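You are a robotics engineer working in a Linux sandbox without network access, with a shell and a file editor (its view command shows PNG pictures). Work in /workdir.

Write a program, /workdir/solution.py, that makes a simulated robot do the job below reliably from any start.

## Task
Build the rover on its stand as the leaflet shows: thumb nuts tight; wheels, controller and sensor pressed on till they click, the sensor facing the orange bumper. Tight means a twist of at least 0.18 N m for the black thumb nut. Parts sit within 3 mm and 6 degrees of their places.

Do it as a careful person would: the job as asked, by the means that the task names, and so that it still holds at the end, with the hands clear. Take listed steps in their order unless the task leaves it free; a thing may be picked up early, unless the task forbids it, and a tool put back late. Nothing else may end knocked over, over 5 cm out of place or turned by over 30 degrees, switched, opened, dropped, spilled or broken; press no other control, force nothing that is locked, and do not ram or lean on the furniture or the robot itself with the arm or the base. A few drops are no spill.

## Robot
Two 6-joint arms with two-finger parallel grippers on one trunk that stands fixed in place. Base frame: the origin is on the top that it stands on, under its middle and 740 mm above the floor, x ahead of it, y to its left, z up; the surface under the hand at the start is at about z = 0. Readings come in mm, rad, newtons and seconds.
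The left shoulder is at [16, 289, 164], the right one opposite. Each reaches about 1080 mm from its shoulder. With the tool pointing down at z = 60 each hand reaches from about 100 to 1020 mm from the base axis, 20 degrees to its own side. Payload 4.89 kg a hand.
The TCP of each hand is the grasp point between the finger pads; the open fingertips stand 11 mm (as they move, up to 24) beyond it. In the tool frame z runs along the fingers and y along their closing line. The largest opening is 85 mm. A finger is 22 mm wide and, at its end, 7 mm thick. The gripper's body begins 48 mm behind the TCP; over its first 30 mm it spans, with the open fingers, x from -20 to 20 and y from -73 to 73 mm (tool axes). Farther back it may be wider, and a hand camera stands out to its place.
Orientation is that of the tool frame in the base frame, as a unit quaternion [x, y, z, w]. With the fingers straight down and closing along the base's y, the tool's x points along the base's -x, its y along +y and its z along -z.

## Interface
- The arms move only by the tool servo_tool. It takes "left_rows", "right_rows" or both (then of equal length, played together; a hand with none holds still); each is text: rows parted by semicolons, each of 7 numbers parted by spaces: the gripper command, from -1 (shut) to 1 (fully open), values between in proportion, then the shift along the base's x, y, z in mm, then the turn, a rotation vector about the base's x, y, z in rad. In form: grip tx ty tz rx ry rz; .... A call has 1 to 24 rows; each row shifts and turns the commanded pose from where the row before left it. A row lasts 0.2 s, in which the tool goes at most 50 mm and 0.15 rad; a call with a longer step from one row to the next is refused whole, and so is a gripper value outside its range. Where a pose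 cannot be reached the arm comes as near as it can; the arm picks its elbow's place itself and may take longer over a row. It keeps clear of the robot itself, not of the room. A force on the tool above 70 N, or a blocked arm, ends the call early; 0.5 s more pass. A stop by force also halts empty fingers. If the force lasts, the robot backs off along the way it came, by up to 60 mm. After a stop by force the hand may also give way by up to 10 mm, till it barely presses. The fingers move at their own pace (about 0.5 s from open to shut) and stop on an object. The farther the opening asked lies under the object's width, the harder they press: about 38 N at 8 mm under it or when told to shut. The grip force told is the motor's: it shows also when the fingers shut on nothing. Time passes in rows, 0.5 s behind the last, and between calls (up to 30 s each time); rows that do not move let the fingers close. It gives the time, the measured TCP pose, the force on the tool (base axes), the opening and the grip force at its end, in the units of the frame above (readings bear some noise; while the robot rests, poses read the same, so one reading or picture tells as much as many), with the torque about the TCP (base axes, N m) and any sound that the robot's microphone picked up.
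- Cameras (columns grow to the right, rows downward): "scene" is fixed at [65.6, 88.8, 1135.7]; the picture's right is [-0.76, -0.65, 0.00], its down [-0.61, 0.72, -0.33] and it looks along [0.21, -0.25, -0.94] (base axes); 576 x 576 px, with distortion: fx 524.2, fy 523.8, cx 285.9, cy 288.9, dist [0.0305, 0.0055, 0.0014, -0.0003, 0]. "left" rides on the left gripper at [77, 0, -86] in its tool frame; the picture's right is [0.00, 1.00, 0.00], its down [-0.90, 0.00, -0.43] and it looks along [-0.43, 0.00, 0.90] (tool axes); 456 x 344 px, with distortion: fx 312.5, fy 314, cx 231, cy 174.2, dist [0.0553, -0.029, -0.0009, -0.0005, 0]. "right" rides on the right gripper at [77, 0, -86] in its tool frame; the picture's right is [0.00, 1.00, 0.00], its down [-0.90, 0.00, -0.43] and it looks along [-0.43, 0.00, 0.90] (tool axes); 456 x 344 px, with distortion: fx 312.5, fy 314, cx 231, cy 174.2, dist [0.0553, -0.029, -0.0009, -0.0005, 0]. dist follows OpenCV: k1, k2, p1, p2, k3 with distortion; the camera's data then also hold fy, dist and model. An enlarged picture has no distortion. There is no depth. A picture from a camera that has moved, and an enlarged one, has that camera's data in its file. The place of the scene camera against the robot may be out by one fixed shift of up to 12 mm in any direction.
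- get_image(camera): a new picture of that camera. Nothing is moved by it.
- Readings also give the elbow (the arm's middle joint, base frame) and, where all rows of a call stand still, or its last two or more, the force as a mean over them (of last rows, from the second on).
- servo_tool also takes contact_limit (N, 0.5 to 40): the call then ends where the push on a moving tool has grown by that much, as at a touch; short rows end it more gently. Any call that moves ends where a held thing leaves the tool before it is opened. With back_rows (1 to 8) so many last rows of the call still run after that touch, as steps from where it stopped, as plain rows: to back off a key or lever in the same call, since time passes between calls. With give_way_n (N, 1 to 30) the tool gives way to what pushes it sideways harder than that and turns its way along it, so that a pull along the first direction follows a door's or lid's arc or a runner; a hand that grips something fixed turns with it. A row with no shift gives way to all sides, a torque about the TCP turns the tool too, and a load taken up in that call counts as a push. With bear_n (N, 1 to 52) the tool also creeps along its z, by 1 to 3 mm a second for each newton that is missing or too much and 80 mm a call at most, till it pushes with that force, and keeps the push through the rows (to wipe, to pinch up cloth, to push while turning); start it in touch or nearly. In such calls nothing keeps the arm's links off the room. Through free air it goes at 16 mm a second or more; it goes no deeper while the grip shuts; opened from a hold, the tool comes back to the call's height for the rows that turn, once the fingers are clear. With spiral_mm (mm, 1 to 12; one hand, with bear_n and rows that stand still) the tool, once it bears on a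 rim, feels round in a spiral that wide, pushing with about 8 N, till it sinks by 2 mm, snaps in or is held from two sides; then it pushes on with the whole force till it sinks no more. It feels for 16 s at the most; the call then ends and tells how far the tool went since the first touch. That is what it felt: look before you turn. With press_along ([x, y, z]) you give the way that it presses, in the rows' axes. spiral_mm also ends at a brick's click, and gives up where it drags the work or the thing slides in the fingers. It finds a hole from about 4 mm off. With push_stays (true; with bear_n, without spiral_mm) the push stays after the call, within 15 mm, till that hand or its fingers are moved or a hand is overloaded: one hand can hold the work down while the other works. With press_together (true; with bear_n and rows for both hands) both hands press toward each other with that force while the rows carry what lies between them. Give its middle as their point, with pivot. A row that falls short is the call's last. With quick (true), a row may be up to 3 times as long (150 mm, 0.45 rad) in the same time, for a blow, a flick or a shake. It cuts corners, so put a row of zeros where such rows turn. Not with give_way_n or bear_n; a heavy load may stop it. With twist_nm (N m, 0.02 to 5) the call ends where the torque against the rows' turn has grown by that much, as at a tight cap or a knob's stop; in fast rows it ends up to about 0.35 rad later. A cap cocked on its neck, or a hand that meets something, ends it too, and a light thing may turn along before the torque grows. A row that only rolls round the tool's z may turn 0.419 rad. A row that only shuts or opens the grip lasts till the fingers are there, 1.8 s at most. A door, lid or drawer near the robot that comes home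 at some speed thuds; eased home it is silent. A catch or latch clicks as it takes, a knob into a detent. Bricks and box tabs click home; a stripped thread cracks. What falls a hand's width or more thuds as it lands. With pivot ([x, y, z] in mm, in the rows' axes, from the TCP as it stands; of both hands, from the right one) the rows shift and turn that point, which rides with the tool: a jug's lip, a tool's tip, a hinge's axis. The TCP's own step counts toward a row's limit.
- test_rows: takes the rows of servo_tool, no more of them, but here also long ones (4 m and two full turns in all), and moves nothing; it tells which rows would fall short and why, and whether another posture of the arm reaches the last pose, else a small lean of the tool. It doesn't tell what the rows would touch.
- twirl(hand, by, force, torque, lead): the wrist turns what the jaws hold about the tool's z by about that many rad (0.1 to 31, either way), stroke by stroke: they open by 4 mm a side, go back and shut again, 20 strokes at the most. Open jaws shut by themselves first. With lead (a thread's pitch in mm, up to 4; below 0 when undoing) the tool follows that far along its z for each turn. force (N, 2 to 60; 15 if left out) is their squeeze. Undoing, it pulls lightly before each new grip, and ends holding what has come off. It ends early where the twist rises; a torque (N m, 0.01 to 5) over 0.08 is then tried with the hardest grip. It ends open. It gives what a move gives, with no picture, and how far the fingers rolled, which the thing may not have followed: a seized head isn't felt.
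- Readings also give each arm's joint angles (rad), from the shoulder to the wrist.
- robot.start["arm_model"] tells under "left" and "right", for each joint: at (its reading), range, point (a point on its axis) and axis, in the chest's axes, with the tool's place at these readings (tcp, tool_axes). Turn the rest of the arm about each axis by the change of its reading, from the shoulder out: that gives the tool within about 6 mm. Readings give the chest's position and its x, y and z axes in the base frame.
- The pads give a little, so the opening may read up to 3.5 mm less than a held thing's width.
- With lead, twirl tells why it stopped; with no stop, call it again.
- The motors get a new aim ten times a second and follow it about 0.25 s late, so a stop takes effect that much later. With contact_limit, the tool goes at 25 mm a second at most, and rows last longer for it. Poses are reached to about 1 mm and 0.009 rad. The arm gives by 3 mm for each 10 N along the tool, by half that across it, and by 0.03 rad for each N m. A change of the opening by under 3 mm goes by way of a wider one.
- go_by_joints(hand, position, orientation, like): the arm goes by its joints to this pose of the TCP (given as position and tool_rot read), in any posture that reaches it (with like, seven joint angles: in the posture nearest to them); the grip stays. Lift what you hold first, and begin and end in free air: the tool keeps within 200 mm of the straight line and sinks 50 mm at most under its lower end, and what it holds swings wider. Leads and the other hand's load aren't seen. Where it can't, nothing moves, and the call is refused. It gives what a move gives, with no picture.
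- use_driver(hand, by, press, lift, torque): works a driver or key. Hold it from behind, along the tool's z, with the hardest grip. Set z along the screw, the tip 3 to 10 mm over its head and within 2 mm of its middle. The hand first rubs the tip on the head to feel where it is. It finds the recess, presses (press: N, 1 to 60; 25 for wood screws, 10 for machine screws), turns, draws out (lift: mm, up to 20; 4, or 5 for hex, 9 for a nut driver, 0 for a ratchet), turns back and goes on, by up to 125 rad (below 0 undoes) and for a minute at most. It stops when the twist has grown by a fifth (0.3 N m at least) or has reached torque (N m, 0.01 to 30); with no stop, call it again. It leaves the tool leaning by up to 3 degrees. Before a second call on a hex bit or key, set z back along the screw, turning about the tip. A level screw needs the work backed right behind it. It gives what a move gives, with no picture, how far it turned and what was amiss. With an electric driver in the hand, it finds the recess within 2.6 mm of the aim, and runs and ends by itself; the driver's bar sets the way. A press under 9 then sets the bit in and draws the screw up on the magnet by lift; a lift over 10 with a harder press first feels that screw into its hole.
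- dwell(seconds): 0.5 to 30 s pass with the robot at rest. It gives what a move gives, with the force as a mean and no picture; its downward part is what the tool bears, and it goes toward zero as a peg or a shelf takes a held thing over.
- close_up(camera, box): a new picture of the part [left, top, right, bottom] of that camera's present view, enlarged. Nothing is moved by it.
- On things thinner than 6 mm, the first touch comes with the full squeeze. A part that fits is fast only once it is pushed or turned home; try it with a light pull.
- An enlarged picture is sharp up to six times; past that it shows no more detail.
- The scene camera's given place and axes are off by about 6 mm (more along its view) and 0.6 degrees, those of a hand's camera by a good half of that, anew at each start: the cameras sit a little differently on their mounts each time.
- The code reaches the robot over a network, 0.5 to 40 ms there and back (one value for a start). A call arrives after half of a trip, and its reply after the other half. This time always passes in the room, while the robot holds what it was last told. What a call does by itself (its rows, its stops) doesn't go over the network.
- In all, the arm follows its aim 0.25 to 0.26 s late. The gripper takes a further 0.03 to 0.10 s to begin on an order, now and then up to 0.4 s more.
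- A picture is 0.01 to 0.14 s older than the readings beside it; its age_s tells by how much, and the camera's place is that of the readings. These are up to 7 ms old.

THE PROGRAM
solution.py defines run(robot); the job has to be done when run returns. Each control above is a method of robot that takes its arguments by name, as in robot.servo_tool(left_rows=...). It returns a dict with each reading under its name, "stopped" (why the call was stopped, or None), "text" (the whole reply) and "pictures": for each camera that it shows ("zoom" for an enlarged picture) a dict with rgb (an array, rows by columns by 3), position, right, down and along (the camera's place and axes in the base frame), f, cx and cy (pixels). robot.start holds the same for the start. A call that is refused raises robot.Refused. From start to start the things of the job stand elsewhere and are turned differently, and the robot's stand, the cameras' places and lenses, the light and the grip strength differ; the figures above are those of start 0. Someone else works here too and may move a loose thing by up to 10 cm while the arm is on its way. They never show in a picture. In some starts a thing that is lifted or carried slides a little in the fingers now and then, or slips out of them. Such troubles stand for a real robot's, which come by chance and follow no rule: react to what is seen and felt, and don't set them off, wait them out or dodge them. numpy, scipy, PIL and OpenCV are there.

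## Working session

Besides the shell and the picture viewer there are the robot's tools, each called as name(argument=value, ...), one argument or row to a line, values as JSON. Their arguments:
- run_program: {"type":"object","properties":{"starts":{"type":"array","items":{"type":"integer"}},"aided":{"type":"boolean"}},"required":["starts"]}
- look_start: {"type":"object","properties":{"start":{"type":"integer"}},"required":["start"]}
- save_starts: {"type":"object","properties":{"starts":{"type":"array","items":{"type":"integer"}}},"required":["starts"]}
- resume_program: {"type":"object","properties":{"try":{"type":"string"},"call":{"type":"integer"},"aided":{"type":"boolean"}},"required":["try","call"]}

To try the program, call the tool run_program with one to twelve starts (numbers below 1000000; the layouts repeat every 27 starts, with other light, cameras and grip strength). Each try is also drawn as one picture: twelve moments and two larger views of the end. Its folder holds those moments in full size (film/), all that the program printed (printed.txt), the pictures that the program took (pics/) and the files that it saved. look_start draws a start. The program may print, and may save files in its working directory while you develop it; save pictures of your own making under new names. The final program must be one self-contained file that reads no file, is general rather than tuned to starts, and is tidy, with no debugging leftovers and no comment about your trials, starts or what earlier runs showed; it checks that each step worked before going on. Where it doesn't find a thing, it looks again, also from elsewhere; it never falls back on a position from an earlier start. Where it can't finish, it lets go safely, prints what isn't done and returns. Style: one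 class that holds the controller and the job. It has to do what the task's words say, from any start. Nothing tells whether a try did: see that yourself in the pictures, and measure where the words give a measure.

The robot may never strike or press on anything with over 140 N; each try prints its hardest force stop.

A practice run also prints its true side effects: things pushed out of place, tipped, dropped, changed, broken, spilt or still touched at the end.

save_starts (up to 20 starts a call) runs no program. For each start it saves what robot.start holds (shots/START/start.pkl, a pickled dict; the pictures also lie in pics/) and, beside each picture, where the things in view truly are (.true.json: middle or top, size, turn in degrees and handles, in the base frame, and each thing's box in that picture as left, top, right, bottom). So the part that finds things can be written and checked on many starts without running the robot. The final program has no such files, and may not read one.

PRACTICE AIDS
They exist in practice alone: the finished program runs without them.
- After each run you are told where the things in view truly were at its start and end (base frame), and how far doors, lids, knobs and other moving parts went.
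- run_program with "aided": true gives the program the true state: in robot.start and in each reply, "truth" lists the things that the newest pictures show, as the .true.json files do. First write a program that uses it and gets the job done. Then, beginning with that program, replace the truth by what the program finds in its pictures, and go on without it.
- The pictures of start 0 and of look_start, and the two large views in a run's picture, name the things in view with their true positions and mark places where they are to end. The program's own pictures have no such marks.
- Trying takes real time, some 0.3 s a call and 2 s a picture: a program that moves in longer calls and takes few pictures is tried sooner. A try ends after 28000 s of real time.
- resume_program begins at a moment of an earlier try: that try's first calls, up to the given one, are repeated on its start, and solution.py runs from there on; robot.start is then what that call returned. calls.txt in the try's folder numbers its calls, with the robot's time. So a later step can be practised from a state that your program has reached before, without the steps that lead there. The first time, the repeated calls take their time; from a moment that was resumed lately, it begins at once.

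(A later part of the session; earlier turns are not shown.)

```bash
cd /workdir && cat src/c_vision.py
```

```text
# ---------------------------------------------------------------- pictures

def project(view, points):
    local = carry(inverse(view.camera), points)
    return local[..., :2] / np.maximum(local[..., 2:], 1e-3) * view.f + (view.cx, view.cy)


def rays(view, pixels):
    flat = (np.asarray(pixels, float) - (view.cx, view.cy)) / view.f
    return unit(np.concatenate([flat, np.ones_like(flat[..., :1])], -1) @ view.camera[:3, :3].T)


def on_level(view, pixels, height):
    way = rays(view, pixels)
    return view.camera[:3, 3] + way * ((height - view.camera[2, 3]) / way[..., 2:])


def sample(image, pixels):
    """The image's values at a 2-D array of pixels; NaN outside it."""
    return cv2.remap(image.astype(np.float32), pixels.astype(np.float32), None, cv2.INTER_LINEAR,
                     borderMode=cv2.BORDER_CONSTANT, borderValue=(np.nan,) * 4)


def find_edges(view, shape, where, reach):
    """Looks for a shape's outline within reach (mm) of where it should be.

    Gives the outline's points in the shape's frame, for each the plane through the eye in which
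    its edge was seen (normal and offset), the number of points in sight and the number of all.
    """
    eye, back = view.camera[:3, 3], inverse(where)
    pixel = length(eye - where[:3, 3]) / view.f
    local, normals, clear = visible_outline(shape, carry(back, eye), max(0.8, 5 * pixel), placed(view.blockers, back))
    local, normals = local[clear], normals[clear]
    if not len(local):
        return local, local, np.zeros(0), 0, len(clear)
    points, normals = carry(where, local), normals @ where[:3, :3].T
    spots = project(view, points)
    across = unit(project(view, points + normals) - spots)
    span = max(2.0, reach / pixel)
    steps = np.arange(-span - 3, span + 3.01, 0.5)
    profiles = sample(view.rgb, spots[:, None] + steps[:, None] * across[:, None])
    inside = np.isfinite(profiles).all((1, 2))
    profiles = np.nan_to_num(profiles)
    slope = length(ndimage.gaussian_filter1d(profiles, 1.6, axis=1, order=1))
    peaks = (slope >= np.roll(slope, 1, 1)) & (slope >= np.roll(slope, -1, 1)) & (abs(steps) < span)
    merit = peaks * slope / (ndimage.gaussian_filter1d(profiles.mean(2), 4, axis=1) + 20)
    merit *= np.exp(-0.5 * (steps / span) ** 2)
    rows, best = np.arange(len(spots)), np.clip(merit.argmax(1), 1, len(steps) - 2)
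    before, at, after = (slope[rows, best + k] for k in (-1, 0, 1))
    offset = steps[best] + np.clip(0.25 * (before - after) / np.minimum(before - 2 * at + after, -1e-9), -1, 1)
    edges = spots + offset[:, None] * across
    planes = unit(np.cross(rays(view, edges + across[:, ::-1] * (-1, 1)), rays(view, edges)))
    found = inside & (merit[rows, best] > 0.02)
    return local[found], planes[found], planes[found] @ eye, int(inside.sum()), len(clear)


def fit_pose(views, shape, guess, slack, reaches=(3, 2, 1.2, 0.8), slack_axes=np.eye(3)):
    """Fits a pose to the edges in the views; tells what share of the outline is in sight and agrees.

    slack says how far the pose may leave the guess: three shifts (mm) and three turns (degrees).
    """
    change, where = np.zeros(6), guess
    for reach in reaches:
        found = [find_edges(view, shape, where, reach) for view in views]
        local, planes, offsets = (np.concatenate([each[k] for each in found]) for k in range(3))
        if len(local) < 8:
            return Fit(guess)
        for _ in range(4):
            points = carry(where, local)
            misfit = (points * planes).sum(1) - offsets
            weights = 1 / (1 + (4 * misfit / reach) ** 2) / (0.3 * reach) ** 2 * min(1, 100 / len(local))
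            lever = np.radians(np.cross(points - where[:3, 3], planes))
            slopes = np.c_[planes @ slack_axes, lever @ slack_axes]
            stiffness = 1 / np.square(slack)
            change -= np.linalg.solve(slopes.T * weights @ slopes + np.diag(stiffness),
                                      slopes.T @ (weights * misfit) + stiffness * change)
            where = shifted(turned(guess, slack_axes @ change[3:]), slack_axes @ change[:3])
    pixel = max(length(view.camera[:3, 3] - where[:3, 3]) / view.f for view in views)
    in_sight, total = (sum(each[k] for each in found) for k in (3, 4))
    agreeing = (abs(misfit) < max(0.45, 0.7 * pixel)).sum()
    return Fit(where, agreeing / in_sight, in_sight / total, 2 * agreeing - in_sight)


def fit_camera(views, guesses):
    """Finds how a hand's camera truly sits on its mount from several views of the chassis.

    guesses hold the chassis' pose as each view alone shows it. Gives the correction of the
    camera's pose, the chassis' pose and the median misfit of the edges.
    """
    def unpack(values):
        return pose(values[:3], values[3:6]), shifted(turned(level, values[9] * Z), values[6:9])

    def misfits(values):
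        correction, chassis = unpack(values)
        each = [(carry(inverse(view.camera @ correction) @ chassis, local) * planes).sum(1)
                for view, (local, planes) in zip(views, found)]
        return np.concatenate(each + [0.02 * values])

    level = turned(guesses[0], swing(guesses[0][:3, 2], Z))
    values, seen, wheres = np.zeros(10), views, guesses
    for reach in (1.5, 2, 1, 0.8):
        found = [find_edges(view, CHASSIS, where, reach) for view, where in zip(seen, wheres)]
        found = [(each[0], each[1] @ view.camera[:3, :3]) for view, each in zip(seen, found)]
        result = least_squares(misfits, values, loss="soft_l1" if seen is views else "cauchy", f_scale=reach / 4)
        values = result.x
        correction, chassis = unpack(values)
        seen, wheres = [view._replace(camera=view.camera @ correction) for view in views], [chassis] * len(views)
    return correction, chassis, np.median(abs(result.fun))


def tones(rgb):
    logs = np.log(rgb + 8)
    return np.stack([logs[..., 0] - logs[..., 1], logs[..., 2] - logs[..., 1], logs.mean(-1)], -1)


def likeness(tone, paint):
    """How well each pixel fits a paint, from 0 to 1."""
    low, high = np.reshape(PAINTS[paint][:6], (3, 2)).T
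    excess = np.maximum(np.maximum(low - tone, tone - high), 0) / (0.06, 0.06, 0.15)
    return np.nan_to_num(np.exp(-(excess ** 2).sum(-1)))


def pixel_grid(columns, rows):
    return np.stack(np.meshgrid(columns, rows), -1).astype(float)


def cover(view, solids):
    """The mask of the pixels that the solids take up."""
    mask = np.zeros(view.rgb.shape[:2], np.uint8)
    for solid in solids:
        points = skin([solid], solid.half[0] / 1.5 if solid.round else 2 * solid.half.max())
        points = points[(points - view.camera[:3, 3]) @ view.camera[:3, 2] > 5]
        if len(points) > 2:
            cv2.fillConvexPoly(mask, cv2.convexHull(project(view, points).clip(-9999, 9999).astype(np.int32)), 1)
    return cv2.dilate(mask, np.ones((5, 5), np.uint8)) > 0


def spot_marks(view, kind, hidden):
    """The pixels at which a patch of the kind's paints and size stands out, the clearest first."""
    tone = tones(cv2.blur(view.rgb, (2, 2)))
    patch = np.max([likeness(tone, paint) for paint in KINDS[kind].marks], 0) * ~hidden
    size = KINDS[kind].radius * view.f / length(on_level(view, (view.cx, view.cy), 20) - view.camera[:3, 3])
    response = cv2.GaussianBlur(patch, (0, 0), 0.7 * size) - cv2.GaussianBlur(patch, (0, 0), 1.4 * size)
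    peaks = (response == ndimage.maximum_filter(response, int(3 * size) + 1)) & (response > 0.07)
    return np.argwhere(peaks)[np.argsort(-response[peaks])][:, ::-1]


def resting(kind, up, yaw=0.0, floor=0.0):
    """The pose of a part that lies at the origin with the given axis pointing up."""
    turn = pose(turn=yaw * Z) @ pose(turn=swing(up, Z))
    return shifted(turn, (floor - carry(turn, SKINS[kind])[:, 2].min()) * Z)


def lying_poses(kind, spots, spins=(0,)):
    """The poses in which a part can lie at the spots (place, cost), spun about its z axis, and their costs."""
    poses = [resting(kind, up, yaw) @ pose(turn=spin * Z) for up in STABLE_UPS[kind] for yaw in range(0, 360, 30)
             for spin in (spins if up[2] == 0 else (0,))]
    return (np.concatenate([pose(spot) @ np.array(poses) for spot, _ in spots]),
            np.repeat([cost for _, cost in spots], len(poses)))


def levelled(kind, where):
    """The pose made exact if the part lies nearly flat."""
    if KINDS[kind].round and abs(where[2, 2]) < 0.9:
        where = where @ pose(turn=np.degrees(np.arctan2(where[2, 1], where[2, 0])) * Z)
    for up in STABLE_UPS[kind]:
        if angle(where[2, :3], up) < 3:
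            where, sunk = turned(where, swing(where[:3, :3] @ up, Z)), resting(kind, up)[2, 3] - where[2, 3]
            return shifted(where, sunk * (abs(sunk) < 2) * Z)
    return where


def match(view, kind, pixel, postures, reach):
    """Tries postures of a part within reach (mm) of a pixel against the picture's colours.

    Gives for each of them its evidence, the share that this is of a full fit, and its best pose.
    """
    shape = [solid for solid in SHAPES[kind] if solid.paint and solid.half[:2].max() > 2.5]
    eye, radius = view.camera[:3, 3], length(SKINS[kind]).max()
    scale = view.f / ((on_level(view, pixel, postures[0][2, 3]) - eye) @ view.camera[:3, 2])
    stride, inner = 1.2 * radius * scale / 20, np.arange(-20, 21)
    margin = int(reach * scale / stride) + 1
    outer = np.arange(-20 - margin, 21 + margin)
    field = pixel + stride * pixel_grid(outer, outer)
    tone = tones(sample(cv2.GaussianBlur(view.rgb, (0, 0), max(0.4, 0.3 * stride)), field))
    behind, depth = paints_met(view.blockers, eye, rays(view, field))
    known = sum(likeness(tone, paint) * (behind == paint) for paint in PAINTS if paint in behind)
    in_front = length(on_level(view, field, postures[0][2, 3]) - eye) - depth
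    seen = np.isfinite(tone[..., 0]) & (in_front < np.where(behind == "None", 0, 0.5 * radius))
    mat, evidence = likeness(tone, "mat"), {}
    for paint in {solid.paint for solid in shape}:
        fit = likeness(tone, paint)
        gain = PAINTS[paint][6] * ((2 - known) * fit - 1) - mat * (1 - fit)
        evidence[paint] = (seen * np.where(in_front > 0, gain.clip(0), gain)).astype(np.float32)
    sight = rays(view, pixel + stride * pixel_grid(inner, inner))
    results = []
    for posture in postures:
        where = shifted(posture, on_level(view, pixel, posture[2, 3]) * (1, 1, 0))
        shown = paints_met(placed(shape, where), eye, sight)[0]
        total = sum(cv2.matchTemplate(evidence[paint], (shown == paint).astype(np.float32), cv2.TM_CCORR)
                    for paint in evidence)
        full = sum(PAINTS[paint][6] * (shown == paint).sum() for paint in evidence)
        best = np.array(np.unravel_index(total.argmax(), total.shape)[::-1]) - margin
        spot = on_level(view, pixel + stride * best, posture[2, 3])
        results.append(Match(total.max(), total.max() / full, shifted(posture, spot * (1, 1, 0))))
    return results


def best_matches(view, kind, pixel, postures, reach):
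    return sorted(match(view, kind, pixel, postures, reach), key=lambda each: -each.evidence)


def quality(fit):
    """How well a part was seen, from 0 to 1."""
    return fit.agreement * min(1.0, fit.shown / 0.6)


def spoke_contrast(view, where):
    """How strongly the side of a wheel that faces the camera shows six spokes."""
    side = np.sign((view.camera[:3, 3] - where[:3, 3]) @ where[:3, 2])
    around = np.arange(0, 360, 5)
    rings = [[radius * heading(a) + 8.7 * side * Z for a in around] for radius in (12, 14.5, 17)]
    shades = np.log(sample(view.rgb[..., 0], project(view, carry(where, rings))) + 8)
    shades = np.ma.masked_invalid(shades).anom().filled(0)
    return abs(shades @ np.exp(6j * np.radians(around))).mean() / len(around)


def lookalikes(views, kind, fit):
    """The fit made anew, and then those of the poses with nearly the same outline that are not sunk in the mat."""
    rivals = [fit.pose @ pose(turn=turn) for turn in LOOKALIKES.get(kind, [])]
    return [fit_pose(views, SHAPES[kind], where, (1.5, 1.5, 1.5, 0.5, 0.5, 1))
            for where in [fit.pose] + [rival for rival in rivals if carry(rival, SKINS[kind])[:, 2].min() > -4]]


def likeliest(views, kind, fit):
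    """The fit, or that of a pose with nearly the same outline if the views speak clearly for it.

    A wheel that shows only edge-on counts as not surely seen.
    """
    if kind == "wheel":
        facing = [unit(view.camera[:3, 3] - fit.pose[:3, 3]) @ fit.pose[:3, 2] for view in views]
        best = np.argmax(np.abs(facing))
        if abs(facing[best]) < 0.22:
            return fit._replace(agreement=min(fit.agreement, 0.7))
        wrong = (spoke_contrast(views[best], fit.pose) > 0.2 * abs(facing[best])) != (facing[best] > 0)
        return fit._replace(pose=fit.pose @ pose(turn=180 * wrong * X))
    own, *rivals = lookalikes(views, kind, fit)
    to_beat = 1.08 * max(fit.support, own.support) + 4
    return max([fit] + [rival for rival in rivals if rival.support > to_beat], key=lambda each: each.support)


def edge_field(view, blur):
    """The direction of the edges round each pixel, as a doubled angle; faint and strong edges count alike."""
    logs = cv2.GaussianBlur(np.log(view.rgb + 8), (0, 0), 1.5)
    field = ((np.gradient(logs, axis=1) + 1j * np.gradient(logs, axis=0)) ** 2).sum(-1)
    field /= abs(field) + 0.002
    return cv2.GaussianBlur(np.dstack([field.real, field.imag]), (0, 0), blur)


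def rank_by_edges(views, kind, turns, point):
    """Each turn of a part with the place near a point where its outline lies best on edges; the best first."""
    places = point + 2.0 * np.array(list(product(range(-7, 8), repeat=3)))
    scores = np.zeros((len(turns), len(places)))
    for view in views:
        eye = view.camera[:3, 3]
        field = edge_field(view, 1.2 * view.f / length(eye - point))
        moves = project(view, places) - project(view, point)
        for score, turn in zip(scores, turns):
            points, normals, _ = visible_outline(placed(SHAPES[kind], shifted(turn, point)), eye, 2.5)
            spots = project(view, points)
            doubled = (unit(project(view, points + normals) - spots) @ (1, 1j)) ** 2
            found = np.nan_to_num(sample(field, spots + moves[:, None]))
            score += (found[..., 0] @ doubled.real + found[..., 1] @ doubled.imag) / np.sqrt(len(points))
    return [(turns[k], places[scores[k].argmax()]) for k in np.argsort(-scores.max(1))]


def locate(views, kind, point):
    """The fits of a part near a point in several views, whichever way it lies; the best supported first."""
    def judge(turns, centre, reach):
        postures = [shifted(turn, centre[2] * Z) for turn in turns]
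        matches = [match(view, kind, project(view, centre), postures, reach) for view in views]
        ranked = sorted(zip(turns, zip(*matches)), key=lambda pair: -sum(each.evidence for each in pair[1]))
        return [(turn, meeting_point([each.pose[:3, 3] for each in found])) for turn, found in ranked]

    def meeting_point(seen):
        eyes = np.array([view.camera[:3, 3] for view in views])
        ways = unit(np.array(seen) - eyes)
        across = np.eye(3) - ways[:, :, None] * ways[:, None]
        return np.linalg.solve(across.sum(0) + 1e-3 * np.eye(3), (across @ eyes[..., None]).sum(0)[:, 0] + 1e-3 * point)

    def apart(a, b):
        return angle(a[:3, 2], b[:3, 2]) if KINDS[kind].round else length(turn_between(a, b))

    def distinct(candidates):
        leads = []
        for turn, centre in candidates:
            if len(leads) < 6 and all(apart(turn, other) > 35 for other, _ in leads):
                leads.append((turn, centre))
        return leads

    def refined(turn, centre, nudges, tilt):
        for size in (14, 7):
            turn, centre = judge([pose(turn=size * np.array(nudge)) @ turn for nudge in nudges], centre, 8)[0]
        return fit_pose(views, SHAPES[kind], shifted(turn, centre), (4, 4, 4, tilt, tilt, 8), (5, 3, 2, 1.5, 1, 0.8))

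    if KINDS[kind].round:
        ups = [np.roll(heading(tilt), 2) for tilt in range(0, 181, 30)]
    else:
        ups = [unit(np.array(up)) for up in product((-1.0, 0, 1), repeat=3) if 0 < np.count_nonzero(up) < 3]
    turns = [pose(turn=yaw * Z) @ pose(turn=swing(up, Z)) for up in ups for yaw in range(0, 360, 20)]
    ranked = judge(turns, point, 30)
    fits = [refined(*lead, list(product((-1, 0, 1), repeat=3)), 8) for lead in distinct(ranked)]
    if KINDS[kind].radius < 15:
        fits += [fit_pose(views, SHAPES[kind], shifted(*lead), (3, 3, 3, 10, 10, 10), (3, 2, 1.5, 1, 0.8))
                 for lead in distinct(rank_by_edges(views, kind, turns, point))]
    for up in STABLE_UPS[kind]:
        fits.append(refined(*next(lead for lead in ranked if lead[0][2, :3] @ up > 0.999), (0 * Z, Z, -Z), 2))
    return sorted(fits, key=lambda fit: -fit.support)
```

```bash
cd /workdir && sed -n 1,330p src/d_ctrl.py
```

```text
# ---------------------------------------------------------------- the robot and the job

CELL = 5.0
GROUND = np.concatenate([pixel_grid(np.arange(-150, 800, CELL), np.arange(-750, 750, CELL)),
                         np.zeros((300, 190, 1))], -1)
# How far ahead and to the side parts are looked for, and how far the hands may go.
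WORK_AREA = (620.0, 560.0)
HAND_LIMITS = (640.0, 660.0)
# A shelf overhangs the bench: farther ahead than this, the wrist stays below this height.
SHELF_AHEAD, SHELF_HEIGHT = 530.0, 560.0
# Where the left hand waits, and where its upper arm then stands; the right one waits opposite.
PARKING, PARKED_UPPER_ARM = (500.0, 590.0, 340.0), (138.0, 312.0)
CLUTTER_HEIGHT = 280.0
LOOSE_HEIGHT = 62.0
# Clutter farther ahead than the arms' feet may be a stock bin of this height.
BINS_AHEAD, BIN_HEIGHT = 170.0, 80.0
RACK_HEIGHT = 12.0
# The robot's time in seconds after which the job is given up, and the knocks after which it is.
TIME_LIMIT, KNOCK_LIMIT = 7000.0, 4
FULL_FRAME = (0, 0, 456, 344)
# How well a part must be seen to count as surely known; a mounted one ranks above all that is seen.
SURE, MOUNTED = 0.74, 2.0
LOOK_BACK = 85.0
NEIGHBOURHOOD = 120.0
# The places of the left hand's camera for a look over the table, and the tool's pitch there.
LOOKOUTS = [(240, 90, 28), (420, 100, 18), (400, 390, 18), (240, 300, 32), (170, 160, 42)]
# The point on the chassis that the camera looks at, its distance, and the tool's yaw and pitch.
CALIBRATION_VIEWS = [(0, 0, 270, 50, 10), (30, -80, 250, 0, 0), (20, 90, 260, 0, 30), (-60, 0, 230, -70, 25),
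                     (70, 0, 240, -90, -20), (0, 0, 260, -135, 5), (0, 0, 300, -60, 15), (0, 0, 330, 20, -15),
                     (0, 0, 250, -110, 30)]


def cells(points):
    """The index of the ground cells under the points."""
    index = np.round((points[..., :2] - GROUND[0, 0, :2]) / CELL).astype(int)
    return index[..., 1].clip(0, GROUND.shape[0] - 1), index[..., 0].clip(0, GROUND.shape[1] - 1)


def cheapest_path(cost, start, end):
    """Closely spaced points on a smooth path over the ground that keeps a map of costs low."""
    cost = cost[::2, ::2]
    ids = np.arange(cost.size).reshape(cost.shape)
    pairs = ((ids[:, :-1], ids[:, 1:], 1), (ids[:-1], ids[1:], 1),
             (ids[:-1, :-1], ids[1:, 1:], 1.41), (ids[1:, :-1], ids[:-1, 1:], 1.41))
    a, b = (np.concatenate([pair[k].ravel() for pair in pairs]) for k in (0, 1))
    lengths = np.concatenate([np.full(pair[0].size, pair[2]) for pair in pairs])
    graph = sparse.coo_matrix((lengths * (cost.flat[a] + cost.flat[b]), (a, b)), (cost.size, cost.size))
    first, last = (ids[tuple(index // 2 for index in cells(point))] for point in (start, end))
    onward = dijkstra(graph, directed=False, indices=last, return_predecessors=True)[1]
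    nodes = [first]
    while nodes[-1] != last:
        nodes.append(onward[nodes[-1]])
    corners = np.array([start, *GROUND[::2, ::2].reshape(-1, 3)[nodes[1:-1]], end]) * (1, 1, 0)
    smooth = ndimage.gaussian_filter1d(np.pad(corners, ((8, 8), (0, 0)), "reflect", reflect_type="odd"), 2, axis=0)
    return resample(smooth[8:-8], np.arange(len(corners)), max(40, len(corners)))


def resample(values, marks, count):
    """The rows of values at count places that are evenly spaced along their rising marks."""
    places = np.linspace(marks[0], marks[-1], count)
    return np.column_stack([np.interp(places, marks, column) for column in values.T])


class RoverBuilder:
    """Controls both arms and does the job."""

    def __init__(self, robot):
        self.robot = robot
        self.reading = robot.start
        self.bases = {hand: np.array(robot.start["arm_model"][hand]["point"][0]) * (1, 1, 0) for hand in HANDS}
        self.aim = {hand: self.read_pose(hand) for hand in HANDS}
        self.opening = {hand: OPEN for hand in HANDS}
        self.adrift = set(HANDS)
        self.parked = set()
        self.correction = {hand: np.eye(4) for hand in HANDS}
        self.mat_colours = {hand: [] for hand in HANDS}
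        self.chassis = None
        self.chassis_by_hand = {}
        self.parts = []
        self.lost = []
        self.racks = []
        self.held = None
        self.sounds = []
        self.failed_grips = []
        self.knocks = self.knocks_checked = 0
        self.laid = []
        self.ground_seen = np.zeros(GROUND.shape[:2], bool)
        self.ground_free = np.zeros(GROUND.shape[:2], bool)
        self.ground_wood = np.zeros(GROUND.shape[:2], bool)
        self.clutter = np.full(GROUND.shape[:2], -np.inf)
        self.skyline = np.full(GROUND.shape[:2], 130 + JOINT_RADIUS)
        self.seats = leaflet()

    # ------------------------------------------------------------ moving

    def read_pose(self, hand):
        turn = Rotation.from_quat(self.reading[f"{hand}_tool_rot"]).as_rotvec()
        return pose(self.reading[f"{hand}_position"], np.degrees(turn))

    def rows(self, hand, poses, start):
        grip = np.clip(self.opening[hand] / (OPEN / 2) - 1, -1, 1)
        steps = [np.r_[grip, b[:3, 3] - a[:3, 3], np.radians(turn_between(a, b))]
                 for a, b in zip([start] + poses, poses)]
        return {f"{hand}_rows": ";".join(" ".join(f"{value:.5f}" for value in step) for step in steps)}

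    def take(self, reading):
        self.reading = reading
        self.sounds += re.findall(r"heard: (.*)", reading["text"])
        self.knocks += bool(re.search("passed its limit|was blocked", str(reading.get("stopped"))))

    def lose_track(self, hand):
        """Notes that the commanded pose is no longer known exactly; the next picture will tell it."""
        self.aim[hand] = self.read_pose(hand)
        self.adrift.add(hand)

    def follow(self, hand, poses, **options):
        """Moves the tool through closely spaced poses; tells whether it got to the last one.

        An arm that falls short goes back a little, so that it does not stay wedged against the robot.
        """
        self.parked.discard(hand)
        for first in range(0, len(poses), 24):
            start, batch = self.aim[hand], poses[first:first + 24]
            self.take(self.robot.servo_tool(**self.rows(hand, batch, start), **options))
            self.aim[hand], now = batch[-1], self.read_pose(hand)
            short = re.search(r"out of reach.*?row (\d+)", self.reading["text"])
            if self.reading["stopped"] or length((now - batch[-1])[:3, 3]) > (6 if short else 15):
                if short and not self.reading["stopped"]:
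                    back = self.line(hand, now, ([start, start] + batch)[int(short[1]) - 1], 45)
                    self.take(self.robot.servo_tool(**self.rows(hand, back[:24], now)))
                self.lose_track(hand)
                return False
        return True

    def arm_bearing(self, hand, tools):
        """The direction of the arm's plane, and the wrist's place as seen from the arm's base."""
        wrist = (tools[..., :3, 3] - WRIST_LENGTH * tools[..., :3, 2] - self.bases[hand]) * (1, 1, 0)
        offset = HANDS[hand] * np.arcsin(WRIST_OFFSET / np.maximum(length(wrist), WRIST_OFFSET))
        return np.degrees(np.arctan2(wrist[..., 1], wrist[..., 0]) + offset), wrist

    def roll(self, hand, tools):
        """About how far the arm's last joint is turned in these tool poses."""
        x, z = tools[..., :3, 0], tools[..., :3, 2]
        upright = -(x + x[..., 2:] / np.maximum(1 - z[..., 2:], 1e-6) * z)
        return wrap(np.degrees(np.arctan2(upright[..., 1], upright[..., 0])) - self.arm_bearing(hand, tools)[0])

    def blend(self, hand, start, end, stations, step):
        """Poses through stations (x, y, z and the share of the turn that is done), a row apart each.

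        The tool turns the way that the arm's last joint allows.
        """
        (lean0, roll0), (lean1, roll1) = ((swing(-Z, tool[:3, 2]), self.roll(hand, tool)) for tool in (start, end))

        def poses_at(places):
            tools = np.tile(np.eye(4), (len(places), 1, 1))
            leans = Rotation.from_rotvec(np.radians(lean0 + places[:, 3:] * (lean1 - lean0)))
            tools[:, :3, 3], tools[:, :3, :3] = places[:, :3], leans.as_matrix()
            yaws = roll0 + places[:, 3] * (roll1 - roll0) + self.arm_bearing(hand, tools @ DOWN)[0]
            turns = leans * Rotation.from_rotvec(np.outer(np.radians(yaws), Z))
            tools[:, :3, :3] = turns.as_matrix()
            return tools @ DOWN, np.degrees((turns[1:] * turns[:-1].inv()).magnitude())

        fine = resample(stations, np.arange(len(stations)), 8 * len(stations) + 50)
        effort = np.maximum(length(np.diff(fine[:, :3], axis=0)) / step, poses_at(fine)[1] / 7.8) + 1e-9
        return list(poses_at(resample(fine, np.r_[0, effort.cumsum()], int(effort.sum() + 2)))[0][1:])

    def line(self, hand, start, end, step=30.0):
        return self.blend(hand, start, end, np.array([[*start[:3, 3], 0], [*end[:3, 3], 1]]), step)

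    def move(self, hand, end, step=30.0, **options):
        return self.follow(hand, self.line(hand, self.aim[hand], end, step), **options)

    def set_fingers(self, hand, opening):
        self.opening[hand] = opening
        self.follow(hand, [self.aim[hand]])
        return self.reading[f"{hand}_opening"]

    def rest(self, seconds=0.5):
        self.take(self.robot.dwell(seconds=seconds))

    def forearm(self, hand, tools):
        """Where the forearm ends in these tool poses, and the direction from there to the wrist's joints."""
        bearing, side = np.radians(self.arm_bearing(hand, tools)[0]), HANDS[hand]
        inward = side * np.stack([np.sin(bearing), -np.cos(bearing), 0 * bearing], -1)
        wrist = tools[..., :3, 3] - WRIST_LENGTH * tools[..., :3, 2]
        return wrist + side * WRIST_LINK * unit(np.cross(tools[..., :3, 2], inward)) - WRIST_OFFSET * inward, inward

    def arm_dip(self, hand, tools):
        """How far the forearm and the wrist's joints come too low over the things on the table."""
        end, inward = self.forearm(hand, tools)
        joints = [end + share * WRIST_OFFSET * inward for share in (0, 0.5, 1)]
        joints.append(end + 90 * unit(self.bases[hand] + 450 * Z - end))
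        return reduce(np.maximum, (self.skyline[cells(joint)] - joint[..., 2] for joint in joints))

    def headroom(self, hand, tools):
        """About how far the arm stays from folding up and from its own shoulder, the mast and the parked arm."""
        forearm_end, inward = self.forearm(hand, tools)
        foot, shoulder = self.bases[hand], self.bases[hand] + SHOULDER_HEIGHT * Z
        other = np.array(PARKED_UPPER_ARM) * (1, -HANDS[hand])
        margins = [length(forearm_end - shoulder) - 160, 790 - length(forearm_end - shoulder),
                   from_segment(0 * Z, foot, forearm_end * (1, 1, 0)) - 160, length(forearm_end[..., :2] - other) - 160]
        for point, radius in HAND_BALLS:
            centre = tools[..., :3, :3] @ point + tools[..., :3, 3]
            margins += [from_segment(centre, shoulder, shoulder + WRIST_OFFSET * inward) - radius - 103,
                        from_segment(centre, foot, shoulder) - radius - 103,
                        length(centre[..., :2] - other) - radius - 103, length(centre[..., :2]) - radius - 60]
        return np.min(margins, 0)

    def strain(self, hand, tools):
        """A cost for how awkward tool poses are for an arm."""
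        roll, room, dip = self.roll(hand, tools), self.headroom(hand, tools), self.arm_dip(hand, tools)
        lean = np.degrees(np.arccos(np.clip(-tools[..., 2, 2], -1, 1)))
        crossing = np.maximum(0, -HANDS[hand] * tools[..., 1, 3] - 130) / 40
        cramp = np.maximum(0, 15 - room) / 5 + np.maximum(0, -room) / 3 + np.maximum(0, dip + 20) / 5
        cost = 0.04 * lean + (roll / 200) ** 2 + cramp + crossing
        wrist = tools[..., :3, 3] - WRIST_LENGTH * tools[..., :3, 2]
        outside = (np.maximum(abs(wrist), abs(tools[..., :3, 3]))[..., :2] > HAND_LIMITS).any(-1)
        outside |= (wrist[..., 0] > SHELF_AHEAD) & (wrist[..., 2] > SHELF_HEIGHT)
        return np.where((abs(roll) > 165) | (room < -35) | (dip > 0) | (lean > 62) | outside, np.inf, cost)

    def intrusion(self, points):
        """A cost for how deep points reach into the space over large things that are not part of the kit."""
        depth = self.clutter[cells(points)]
        among_bins = (points[:, 2] < BIN_HEIGHT) & (points[:, 0] > BINS_AHEAD)
        return depth[points[:, 2] < CLUTTER_HEIGHT].max(initial=0) / 8 + (depth[among_bins] + 12).max(initial=0)

    def route(self, hand, start, end, load=None, direct=True):
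        """Poses that lead from start to end, over the parts and round the clutter.

        load holds points, in the tool's frame, of what the hand carries. A load goes slowly and
        low. Unless it is direct, the route keeps to bare mat where it can.
        """
        empty = load is None
        tops = self.heights(0.0 if not empty else LOOSE_HEIGHT if self.chassis is not None else 130.0)
        size = 0 if empty else length(load[:, :2]).max()
        awkward = (np.maximum(0, 310 - length(GROUND - self.bases[hand])) / 12
                   + np.maximum(0, 220 - length(GROUND)) / 12 + np.maximum(0, GROUND[..., 0] - SHELF_AHEAD) / 20
                   + np.maximum(0, self.clutter + max(size, 90) + 15) / 15 * (min(start[2, 3], end[2, 3]) < 300))
        upright = np.tile(DOWN, GROUND.shape[:2] + (1, 1))
        upright[..., :3, 3] = GROUND + 150 * Z
        awkward += np.clip(20 - self.headroom(hand, upright), 0, 80) / 10
        if not direct:
            awkward += ndimage.maximum_filter(tops, int(2 * (size + 15) / CELL)) / 14
        path = cheapest_path(1 + awkward, start[:3, 3], end[:3, 3])
        freedom = np.cumsum(1 / (0.3 + awkward[cells(path)]) ** 2)
        share = (freedom - freedom[0]) / (freedom[-1] - freedom[0])
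        path[:, 2] = np.linspace(start[2, 3], end[2, 3], len(path)) if empty else 0
        points = hand_points(OPEN if empty else round(self.opening[hand] + 12))[::3]
        points = points if empty else np.r_[points, load[::2]]
        tops = ndimage.maximum_filter(tops, 7) + 11 + 25 * self.knocks
        turns = [start] + self.blend(hand, start, end, np.c_[path, share], 8)
        lifts = [max(0, (tops[cells(spots)] - spots[:, 2]).max()) for spots in (carry(tool, points) for tool in turns)]
        lifts = np.maximum(lifts, self.arm_dip(hand, np.array(turns)))
        places = np.array([tool[:3, 3] for tool in turns])
        nearest = length(path[:, None, :2] - places[None, :, :2])
        heights = (places[:, 2] + lifts - np.maximum(nearest - 8, 0))[:, 1:].max(1)
        path[:, 2] = np.maximum(path[:, 2], heights)
        stations = np.r_[[[*start[:3, 3], 0]], np.c_[path, share], [[*end[:3, 3], 1]]]
        return self.blend(hand, start, end, stations, 38 if empty else 22)

    def reachable(self, hand, poses):
        """Asks the robot whether the arm gets through the poses, from where it stands now."""
        picks = np.unique(np.linspace(0, len(poses) - 1, 24).round().astype(int))
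        try:
            reply = self.robot.test_rows(**self.rows(hand, [poses[k] for k in picks], self.aim[hand]))
        except self.robot.Refused:
            return False
        return "fall short" not in reply["text"]

    def make_way(self, hand):
        """Parks the other arm."""
        for other in set(HANDS) - self.parked - {hand}:
            self.park(other)

    def park(self, hand):
        self.opening[hand] = OPEN
        if self.travel(hand, pointing(30 * HANDS[hand], 0, np.array(PARKING) * (1, HANDS[hand], 1))):
            self.parked.add(hand)

    def travel(self, hand, end):
        return self.follow(hand, self.route(hand, self.aim[hand], end))

    def visit(self, hand, end):
        """Takes the empty hand to a pose for a look, if it can get there."""
        self.make_way(hand)
        poses = self.route(hand, self.aim[hand], end)
        if not self.reachable(hand, poses):
            return False
        self.opening[hand] = OPEN
        return self.follow(hand, poses + [end] * 2)

    # ------------------------------------------------------------ looking

    def kit(self, least=0.0, without=None):
        """The solids of the chassis and of the parts on the table that were seen at least that well."""
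        parts = [part for part in self.parts if part.quality >= least and part is not without and part is not self.held]
        solids = [solid for part in parts for solid in placed(SHAPES[part.kind], self.pose_of(part))]
        return solids + placed(CHASSIS + STAND, self.chassis)

    def bulk(self, least=0.0, without=None):
        """The larger solids and the labels of the kit."""
        return [solid for solid in self.kit(least, without) if np.median(solid.half) > 10 or solid.half.min() > 1.6]

    def solids(self, without=None):
        """Everything known on the table."""
        return self.kit(without=without) + self.racks

    def heights(self, least):
        """A map of how high the known things stand."""
        bins = (self.clutter > 0) & (GROUND[..., 0] > BINS_AHEAD)
        tops = np.maximum(np.maximum(BIN_HEIGHT * bins, RACK_HEIGHT * self.ground_wood), least)
        if self.chassis is not None:
            spots = skin(self.solids(), 5)
            np.maximum.at(tops, cells(spots), spots[:, 2])
        return tops

    def map_skyline(self):
        """Notes how high the middle of an arm's joint has to stay over each place."""
        offsets = np.arange(-JOINT_RADIUS, JOINT_RADIUS + 1, CELL)
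        squares = JOINT_RADIUS ** 2 - offsets ** 2 - offsets[:, None] ** 2
        tops = np.maximum(self.heights(10.0), BIN_HEIGHT * (self.clutter > 0))
        self.skyline = ndimage.grey_dilation(tops, footprint=squares >= 0, structure=np.sqrt(squares.clip(0)))

    def pose_of(self, part):
        return part.pose if part.seat is None else self.chassis @ part.seat.where

    def picture(self, hand, points=None, margin=12.0):
        """A picture by the hand's camera, enlarged round the given points; None if they are out of view."""
        frame = FULL_FRAME
```

```bash
cd /workdir && sed -n 330,650p src/d_ctrl.py
```

```text
        frame = FULL_FRAME
        if points is not None:
            whole = View(hand, None, self.aim[hand] @ CAMERA_MOUNT, 313.0, 231.0, 174.0, None, None)
            pixels = project(whole, points).clip(0, FULL_FRAME[2:])
            low, high = pixels.min(0), pixels.max(0)
            if (high - low).min() < 2:
                return None
            border = margin * whole.f / length(points.mean(0) - whole.camera[:3, 3]) + 4
            half = np.minimum(max(((high - low) / 2 + border) / (4, 3)).clip(10) * np.array([4, 3]), (228, 172))
            middle = ((low + high) / 2).clip(half, FULL_FRAME[2:] - half)
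            frame = np.r_[middle - half, middle + half]
        shot = self.robot.close_up(camera=hand, box=[int(value) for value in frame])["pictures"]["zoom"]
        camera = np.eye(4)
        camera[:3, :3] = Rotation.from_matrix(np.array([shot["right"], shot["down"], shot["along"]]).T).as_matrix()
        camera[:3, 3] = shot["position"]
        tool = camera @ inverse(CAMERA_MOUNT)
        if hand in self.adrift:
            self.aim[hand] = tool
            self.adrift.discard(hand)
        rgb = np.asarray(shot["rgb"], np.float32)
        red, green, blue = rgb.reshape(-1, 3).T
        mat = (green > 1.04 * red) & (green < 1.6 * red) & (green > 1.06 * blue) & (green > 40)
        if points is None and (mat.mean() > 0.25 or not self.mat_colours[hand]):
            self.mat_colours[hand].append(np.median(rgb.reshape(-1, 3)[mat], 0) if mat.any() else MAT_COLOUR)
        rgb = rgb * (MAT_COLOUR / np.median(self.mat_colours[hand], 0)).astype(np.float32)
        blockers = placed(fingers(self.reading[f"{hand}_opening"]), tool)
        return View(hand, rgb, camera @ self.correction[hand], shot["f"], shot["cx"] - 0.5, shot["cy"] - 0.5,
                    tool, blockers)

    def true_pose(self, hand):
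        """The tool's pose as the camera's data give it, which is finer than the reading."""
        return self.picture(hand, carry(self.aim[hand], [(-9, -9, 20), (9, 9, 20)])).tool

    def among_things(self, view, without=None):
        """The view with all that is known to stand in the way."""
        return view._replace(blockers=view.blockers + self.bulk(SURE, without))

    def find_chassis(self, view):
        """The chassis' pose in a view, or None."""
        postures = [pose(PLATE_HEIGHT * Z, yaw * Z) for yaw in range(0, 360, 10)]
        for pixel in spot_marks(view, "chassis", cover(view, view.blockers))[:4]:
            guess = best_matches(view, "chassis", pixel, postures, 130)[0].pose
            fit = fit_pose([view], CHASSIS, guess, (10, 10, 5, 0.2, 0.2, 5), (10, 7, 4, 2, 1.5))
            if fit.agreement > 0.55 and fit.shown > 0.5:
                return fit.pose
        return None

    def calibrate(self, hand):
        """Looks at the chassis from several sides to learn the true place of the hand's camera."""
        side, views, guesses = HANDS[hand], [], []
        for x, y, reach, yaw, pitch in CALIBRATION_VIEWS:
            target = carry(self.chassis, (x, y * side, 0))
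            if len(views) < 6 and self.visit(hand, aimed(target, reach, side * yaw, pitch)):
                self.rest()
                view = self.picture(hand)
                pixel = project(view, self.chassis[:3, 3])
                guess = match(view, "chassis", pixel, [shifted(self.chassis, -self.chassis[:3, 3] * (1, 1, 0))], 20)
                fits = [fit_pose([view], CHASSIS, start, (6, 6, 6, 0.5, 0.5, 2), reaches)
                        for start in (guess[0].pose, self.chassis) for reaches in ((6, 4, 2, 1.2), (3, 3, 2, 1.2))]
                fit = max(fits, key=lambda each: each.agreement)
                if fit.agreement > 0.65:
                    views.append(view)
                    guesses.append(fit.pose)
        if len(views) < 4:
            return False
        correction, self.chassis, misfit = fit_camera(views, guesses)
        self.chassis_by_hand[hand] = self.chassis
        self.correction[hand] = self.correction[hand] @ correction
        return misfit < 0.3

    def postures(self, kind, ups, floor):
        """The poses in which a part may lie at the origin; a wheel may stand in a rack."""
        return [resting(kind, up, yaw, floor + (6 if kind == "wheel" and abs(up[2]) < 0.1 else 0))
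                for up in ups for yaw in ((0,) if KINDS[kind].round and abs(up[2]) > 0.99 else range(0, 360, 15))]

    def identify(self, view, kind, pixel, ups, floor=0.0):
        """Fits a part that lies flat near a pixel."""
        size, fits = max(4.0, KINDS[kind].radius / 6), [Fit(None)]
        postures = self.postures(kind, ups, floor)
        for _, share, guess in best_matches(view, kind, pixel, postures, max(8, 0.9 * KINDS[kind].radius))[:3]:
            if share > 0.1:
                fits.append(fit_pose([view], SHAPES[kind], guess, (5, 5, 0.3, 0.3, 0.3, 10), (size, size, 2.5, 1.5, 1)))
        return max(fits, key=quality)

    def missing(self, kind, least=0.0):
        """How many parts of a kind have not been seen at least that well."""
        return KINDS[kind].count - sum(part.kind == kind and part.quality >= least for part in self.parts)

    def scan(self, hand):
        """Looks for parts that lie as usual and are not yet surely known, from where the hand stands."""
        whole = self.picture(hand)
        for kind in (kind for kind in list(KINDS)[1:] if self.missing(kind, SURE)):
            hidden = cover(whole, whole.blockers + self.bulk(SURE))
            for pixel in spot_marks(whole, kind, hidden)[:14]:
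                fit = self.identify(self.among_things(whole), kind, pixel, KINDS[kind].ups)
                if quality(fit) < 0.4 or self.occupied(kind, fit.pose, self.bulk(SURE)):
                    continue
                close = self.picture(hand, carry(fit.pose, SKINS[kind]))
                if close is not None:
                    close = self.among_things(close)
                    fit = self.identify(close, kind, project(close, fit.pose[:3, 3]), KINDS[kind].ups)
                    if fit.pose is not None:
                        self.add_part(kind, likeliest([close], kind, fit))
                if not self.missing(kind, SURE):
                    break
        return whole

    def suspects(self, view, kind):
        """Yields the points at which a view shows a kind's paints where nothing known has them.

        With each comes the height of what lies under it.
        """
        paints = set(KINDS[kind].marks) | ({"plate", None} if "black" in KINDS[kind].marks else set())
        known = [solid for solid in self.kit() if solid.paint in paints and solid.half.max() > 3]
        eye, middle = view.camera[:3, 3], resting(kind, KINDS[kind].ups[0])[2, 3]
        for pixel in spot_marks(view, kind, cover(view, view.blockers + known))[:20]:
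            way = rays(view, [pixel])
            floor = eye[2] + way[0, 2] * depths(self.bulk(), eye, way).min()
            floor = floor if floor > PLATE_HEIGHT - 3 else 0.0
            point = on_level(view, pixel, floor + middle)
            near_mat = ndimage.maximum_filter(self.ground_free, 21)[cells(point)] or floor > 0
            in_reach = point[0] > -110 and (abs(point[:2]) < WORK_AREA).all() and way[0, 2] < 0
            if (near_mat and in_reach and self.clutter[cells(point)] < 45
                    and min(length((point - base)[:2]) for base in [0 * Z, *self.bases.values()]) > 75):
                yield point, floor

    def weigh(self, hand, kind, point, floor):
        """Rates a suspect by one enlarged picture; gives the rating and where its middle seems to be."""
        view = self.picture(hand, point + length(SKINS[kind]).max() * np.array(ALL_AXES), 25)
        if view is None:
            return 0.0, point
        fit = self.identify(self.among_things(view), kind, project(view, point), STABLE_UPS[kind], floor)
        newly_there = floor > 0 or self.ground_free[cells(point)]
        return quality(fit) + 0.25 * newly_there, fit.pose[:3, 3] if quality(fit) > 0.45 else point

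    def look_round(self, point, reach):
        """Yields the hand each time that its camera looks at a point from another side."""
        sides = [(hand, yaw, pitch, aimed(point, reach, yaw, pitch))
                 for hand in HANDS for yaw in range(0, 360, 30) for pitch in (-15, 0, 25, 50)]
        costs = np.array([self.strain(hand, tool) + 4 * self.intrusion(carry(tool, hand_points(OPEN)))
                          + 0.01 * length(turn_between(self.aim[hand], tool)) + 2 * (hand in self.parked)
                          + self.in_shadow(tool, point) - 0.02 * abs(pitch) for hand, _, pitch, tool in sides])
        looks = np.array([(tool @ CAMERA_MOUNT)[:3, 2] for *_, tool in sides])
        for _ in range(10):
            best = costs.argmin()
            if costs[best] > 40:
                return
            hand, tool = sides[best][0], sides[best][3]
            costs += 6 * (looks @ looks[best] > np.cos(np.radians(24)))
            costs[best] = np.inf
            if self.visit(hand, tool):
                costs += [0 if other == hand else 3 for other, *_ in sides]
                yield hand

    def in_shadow(self, tool, point):
        """A cost for known things that hide a point from the camera."""
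        eye = carry(tool, CAMERA_MOUNT[:3, 3])
        sight = point + 8 * np.array(ALL_AXES) - eye
        return 8 * (depths(self.bulk(), eye, unit(sight)).min(0) < length(sight) - 12).mean()

    def examine(self, kind, point):
        """Looks closely at a point from three sides for a part in any pose."""
        views, size = [], length(SKINS[kind]).max()
        for hand in self.look_round(point, 190 + size):
            self.rest()
            view = self.picture(hand, point + size * np.array(ALL_AXES), 26)
            views += [self.among_things(view)] if view else []
            if len(views) == 3:
                break
        fit = self.best_supported(views, kind, locate(views, kind, point)) if len(views) > 1 else None
        if fit:
            self.trace_locate(views, kind, fit)
            self.add_part(kind, fit._replace(pose=levelled(kind, fit.pose)))

    def best_supported(self, views, kind, fits):
        """The likeliest of the fits in which the part could really lie, or None."""
        if not self.supported(kind, fits[0].pose):
            fits = fits + lookalikes(views, kind, fits[0])
        fits = sorted((fit for fit in fits if self.supported(kind, fit.pose)), key=lambda fit: -fit.support)
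        if not fits:
            return None
        fit = likeliest(views, kind, fits[0])
        return fit if self.supported(kind, fit.pose) else fits[0]

    def supported(self, kind, where):
        """Whether a part in this pose would rest on the mat, in a rack or on something known, and not in it."""
        points = carry(where, skin(SHAPES[kind], 2))
        lowest = points[:, 2].min()
        cores = [solid._replace(frame=shifted(solid.frame, -Z), half=np.maximum(solid.half - 2, 0.6))
                 for solid in self.bulk(MOUNTED) if not solid.round and np.median(solid.half) > 10]
        if lowest < -2.5 or distance_to(points, cores) < 0:
            return False
        return lowest < (12 if kind == "wheel" else 2.5) or distance_to(points, self.solids()) < 2.5

    def search(self, kind, near=None):
        """Looks for one more part of a kind, round a point first and then everywhere; tells whether one is found."""
        def stations():
            if near is not None:
                yield from islice(self.look_round(near * (1, 1, 0) + 20 * Z, 330), 3)
            for hand in sorted(HANDS, key=lambda name: name in self.parked):
                yield from (hand for tool in self.lookouts(hand) if self.visit(hand, tool))
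            yield from islice(self.look_round(self.chassis[:3, 3], 300), 6)

        def fresh(point):
            return all(length((point - other)[:2]) > 18 for other in tried)

        def found_among(rated):
            for _, point in sorted(rated, key=lambda each: -each[0]):
                if fresh(point):
                    tried.append(point)
                    self.examine(kind, point)
                    if self.missing(kind, SURE) < unsure:
                        return True
            return False

        tried, doubtful, missing, unsure = [], [], self.missing(kind), self.missing(kind, SURE)
        for hand in stations():
            leads = [lead for lead in self.suspects(self.picture(hand), kind) if fresh(lead[0])]
            if near is not None:
                leads.sort(key=lambda lead: length((lead[0] - near)[:2]))
            leads.sort(key=lambda lead: self.clutter[cells(lead[0])] > 0)
            rated = [self.weigh(hand, kind, *lead) for lead in leads[:5]]
            doubtful += rated
            if found_among([each for each in rated if each[0] > 0.75]):
                return True
        doubtful = sorted((each for each in doubtful if fresh(each[1])), key=lambda each: -each[0])
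        return found_among(doubtful[:8]) or self.missing(kind) < missing

    def find_lost(self):
        """Looks for the parts that have fallen or were moved."""
        lost, self.lost = self.lost, []
        for kind, near in lost:
            if self.missing(kind):
                self.search(kind, near)

    @staticmethod
    def occupied(kind, where, solids):
        """Whether a part in this pose would lie inside one of the solids."""
        return distance_to(carry(where, 0.6 * SKINS[kind][::4]), solids) < -1.0

    def add_part(self, kind, fit):
        """Takes a find in, unless something that is better known takes up its place."""
        part = SimpleNamespace(kind=kind, pose=fit.pose, quality=quality(fit), seat=None)
        in_seat = any(self.begun(part, seat) for seat in self.seats if seat.kind == kind and seat.part is None)
        rivals = [other for other in self.parts
                  if other.seat is None and self.occupied(kind, fit.pose, placed(SHAPES[other.kind], other.pose))]
        if (part.quality < 0.55 or (self.occupied(kind, fit.pose, self.bulk(MOUNTED)) and not in_seat)
                or any(part.quality < min(SURE, other.quality) for other in rivals)):
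            return
        for other in rivals:
            self.forget(other)
            if other.quality >= SURE and other.kind != kind:
                self.lost.append((other.kind, other.pose[:3, 3]))
        self.parts.append(part)
        if self.missing(kind) < 0:
            self.forget(min(self.loose(kind), key=lambda each: each.quality))
        if kind == "wheel" and 31 < fit.pose[2, 3] < 37 and abs(fit.pose[2, 2]) < 0.2:
            self.racks += placed(RACK, axes(unit(fit.pose[:3, 2] * (1, 1, 0)), Z, fit.pose[:3, 3] * (1, 1, 0)))

    def forget(self, part):
        self.parts = [other for other in self.parts if other is not part]

    def map_ground(self, view):
        """Notes where the bare mat or the kit's wood shows."""
        pixels, tone = project(view, GROUND), tones(cv2.blur(view.rgb, (3, 3)))
        shown = sample(cover(view, view.blockers), pixels) < 0.01
        mat, wood = (shown & (sample(likeness(tone, paint), pixels) > 0.6) for paint in ("mat", "wood"))
        self.ground_seen |= shown
        self.ground_free |= mat | wood
        self.ground_wood |= ndimage.binary_opening(wood, np.ones((2, 2)))

    def map_clutter(self):
        """Takes the large areas in which neither the mat nor a known thing was seen for clutter."""
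        known = np.zeros_like(self.ground_seen)
        known[cells(skin(self.solids(), 4))] = True
        other = self.ground_seen & ~self.ground_free & ~ndimage.binary_dilation(known, iterations=2)
        other = ndimage.binary_opening(ndimage.binary_closing(other, np.ones((4, 4))), np.ones((10, 10)))
        other = ndimage.binary_closing(other, np.ones((15, 15)))
        other |= ~self.ground_seen & (GROUND[..., 0] > 500)
        self.clutter = CELL * (ndimage.distance_transform_edt(other) - ndimage.distance_transform_edt(~other))

    def lookouts(self, hand):
        """The tool poses from which a hand's camera takes in its half of the table."""
        return [shifted(tool, np.array([x, y * HANDS[hand], 440]) - carry(tool, CAMERA_MOUNT[:3, 3]))
                for x, y, pitch in LOOKOUTS for tool in [pointing(0, pitch)]]

    def survey(self):
        """Finds the chassis, calibrates both cameras on it and finds the parts."""
        for hand in HANDS:
            self.move(hand, shifted(self.aim[hand], min(0, PARKING[0] - self.aim[hand][0, 3]) * X))
            self.move(hand, shifted(self.aim[hand], max(0, PARKING[2] - self.aim[hand][2, 3]) * Z))
        for hand in HANDS:
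            for tool in self.lookouts(hand):
                if self.chassis is None and self.visit(hand, tool):
                    self.chassis = self.find_chassis(self.picture(hand))
            if self.chassis is None or not (self.calibrate(hand) or self.calibrate(hand)):
                return False
            for tool in self.lookouts(hand):
                if self.visit(hand, tool):
                    self.map_ground(self.scan(hand))
            self.map_clutter()
        unsure = [part for part in self.parts if part.quality < SURE]
        self.parts = [part for part in self.parts if part.quality >= SURE]
        for part in unsure:
            self.examine(part.kind, part.pose[:3, 3])
        for kind in list(KINDS)[1:]:
            for _ in range(KINDS[kind].count):
                if not self.missing(kind, SURE) or not self.search(kind):
                    break
        self.map_clutter()
        for part in self.parts:
            under = length((GROUND - part.pose[:3, 3])[..., :2]) < length(SKINS[part.kind]).max() + 10
            self.ground_free |= under
            self.ground_wood |= under & (part.kind == "wheel")
        for deck in self.loose("deck"):
            self.ground_wood &= distance(placed(SHAPES["deck"], deck.pose)[0], GROUND) > 12
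        return True
```

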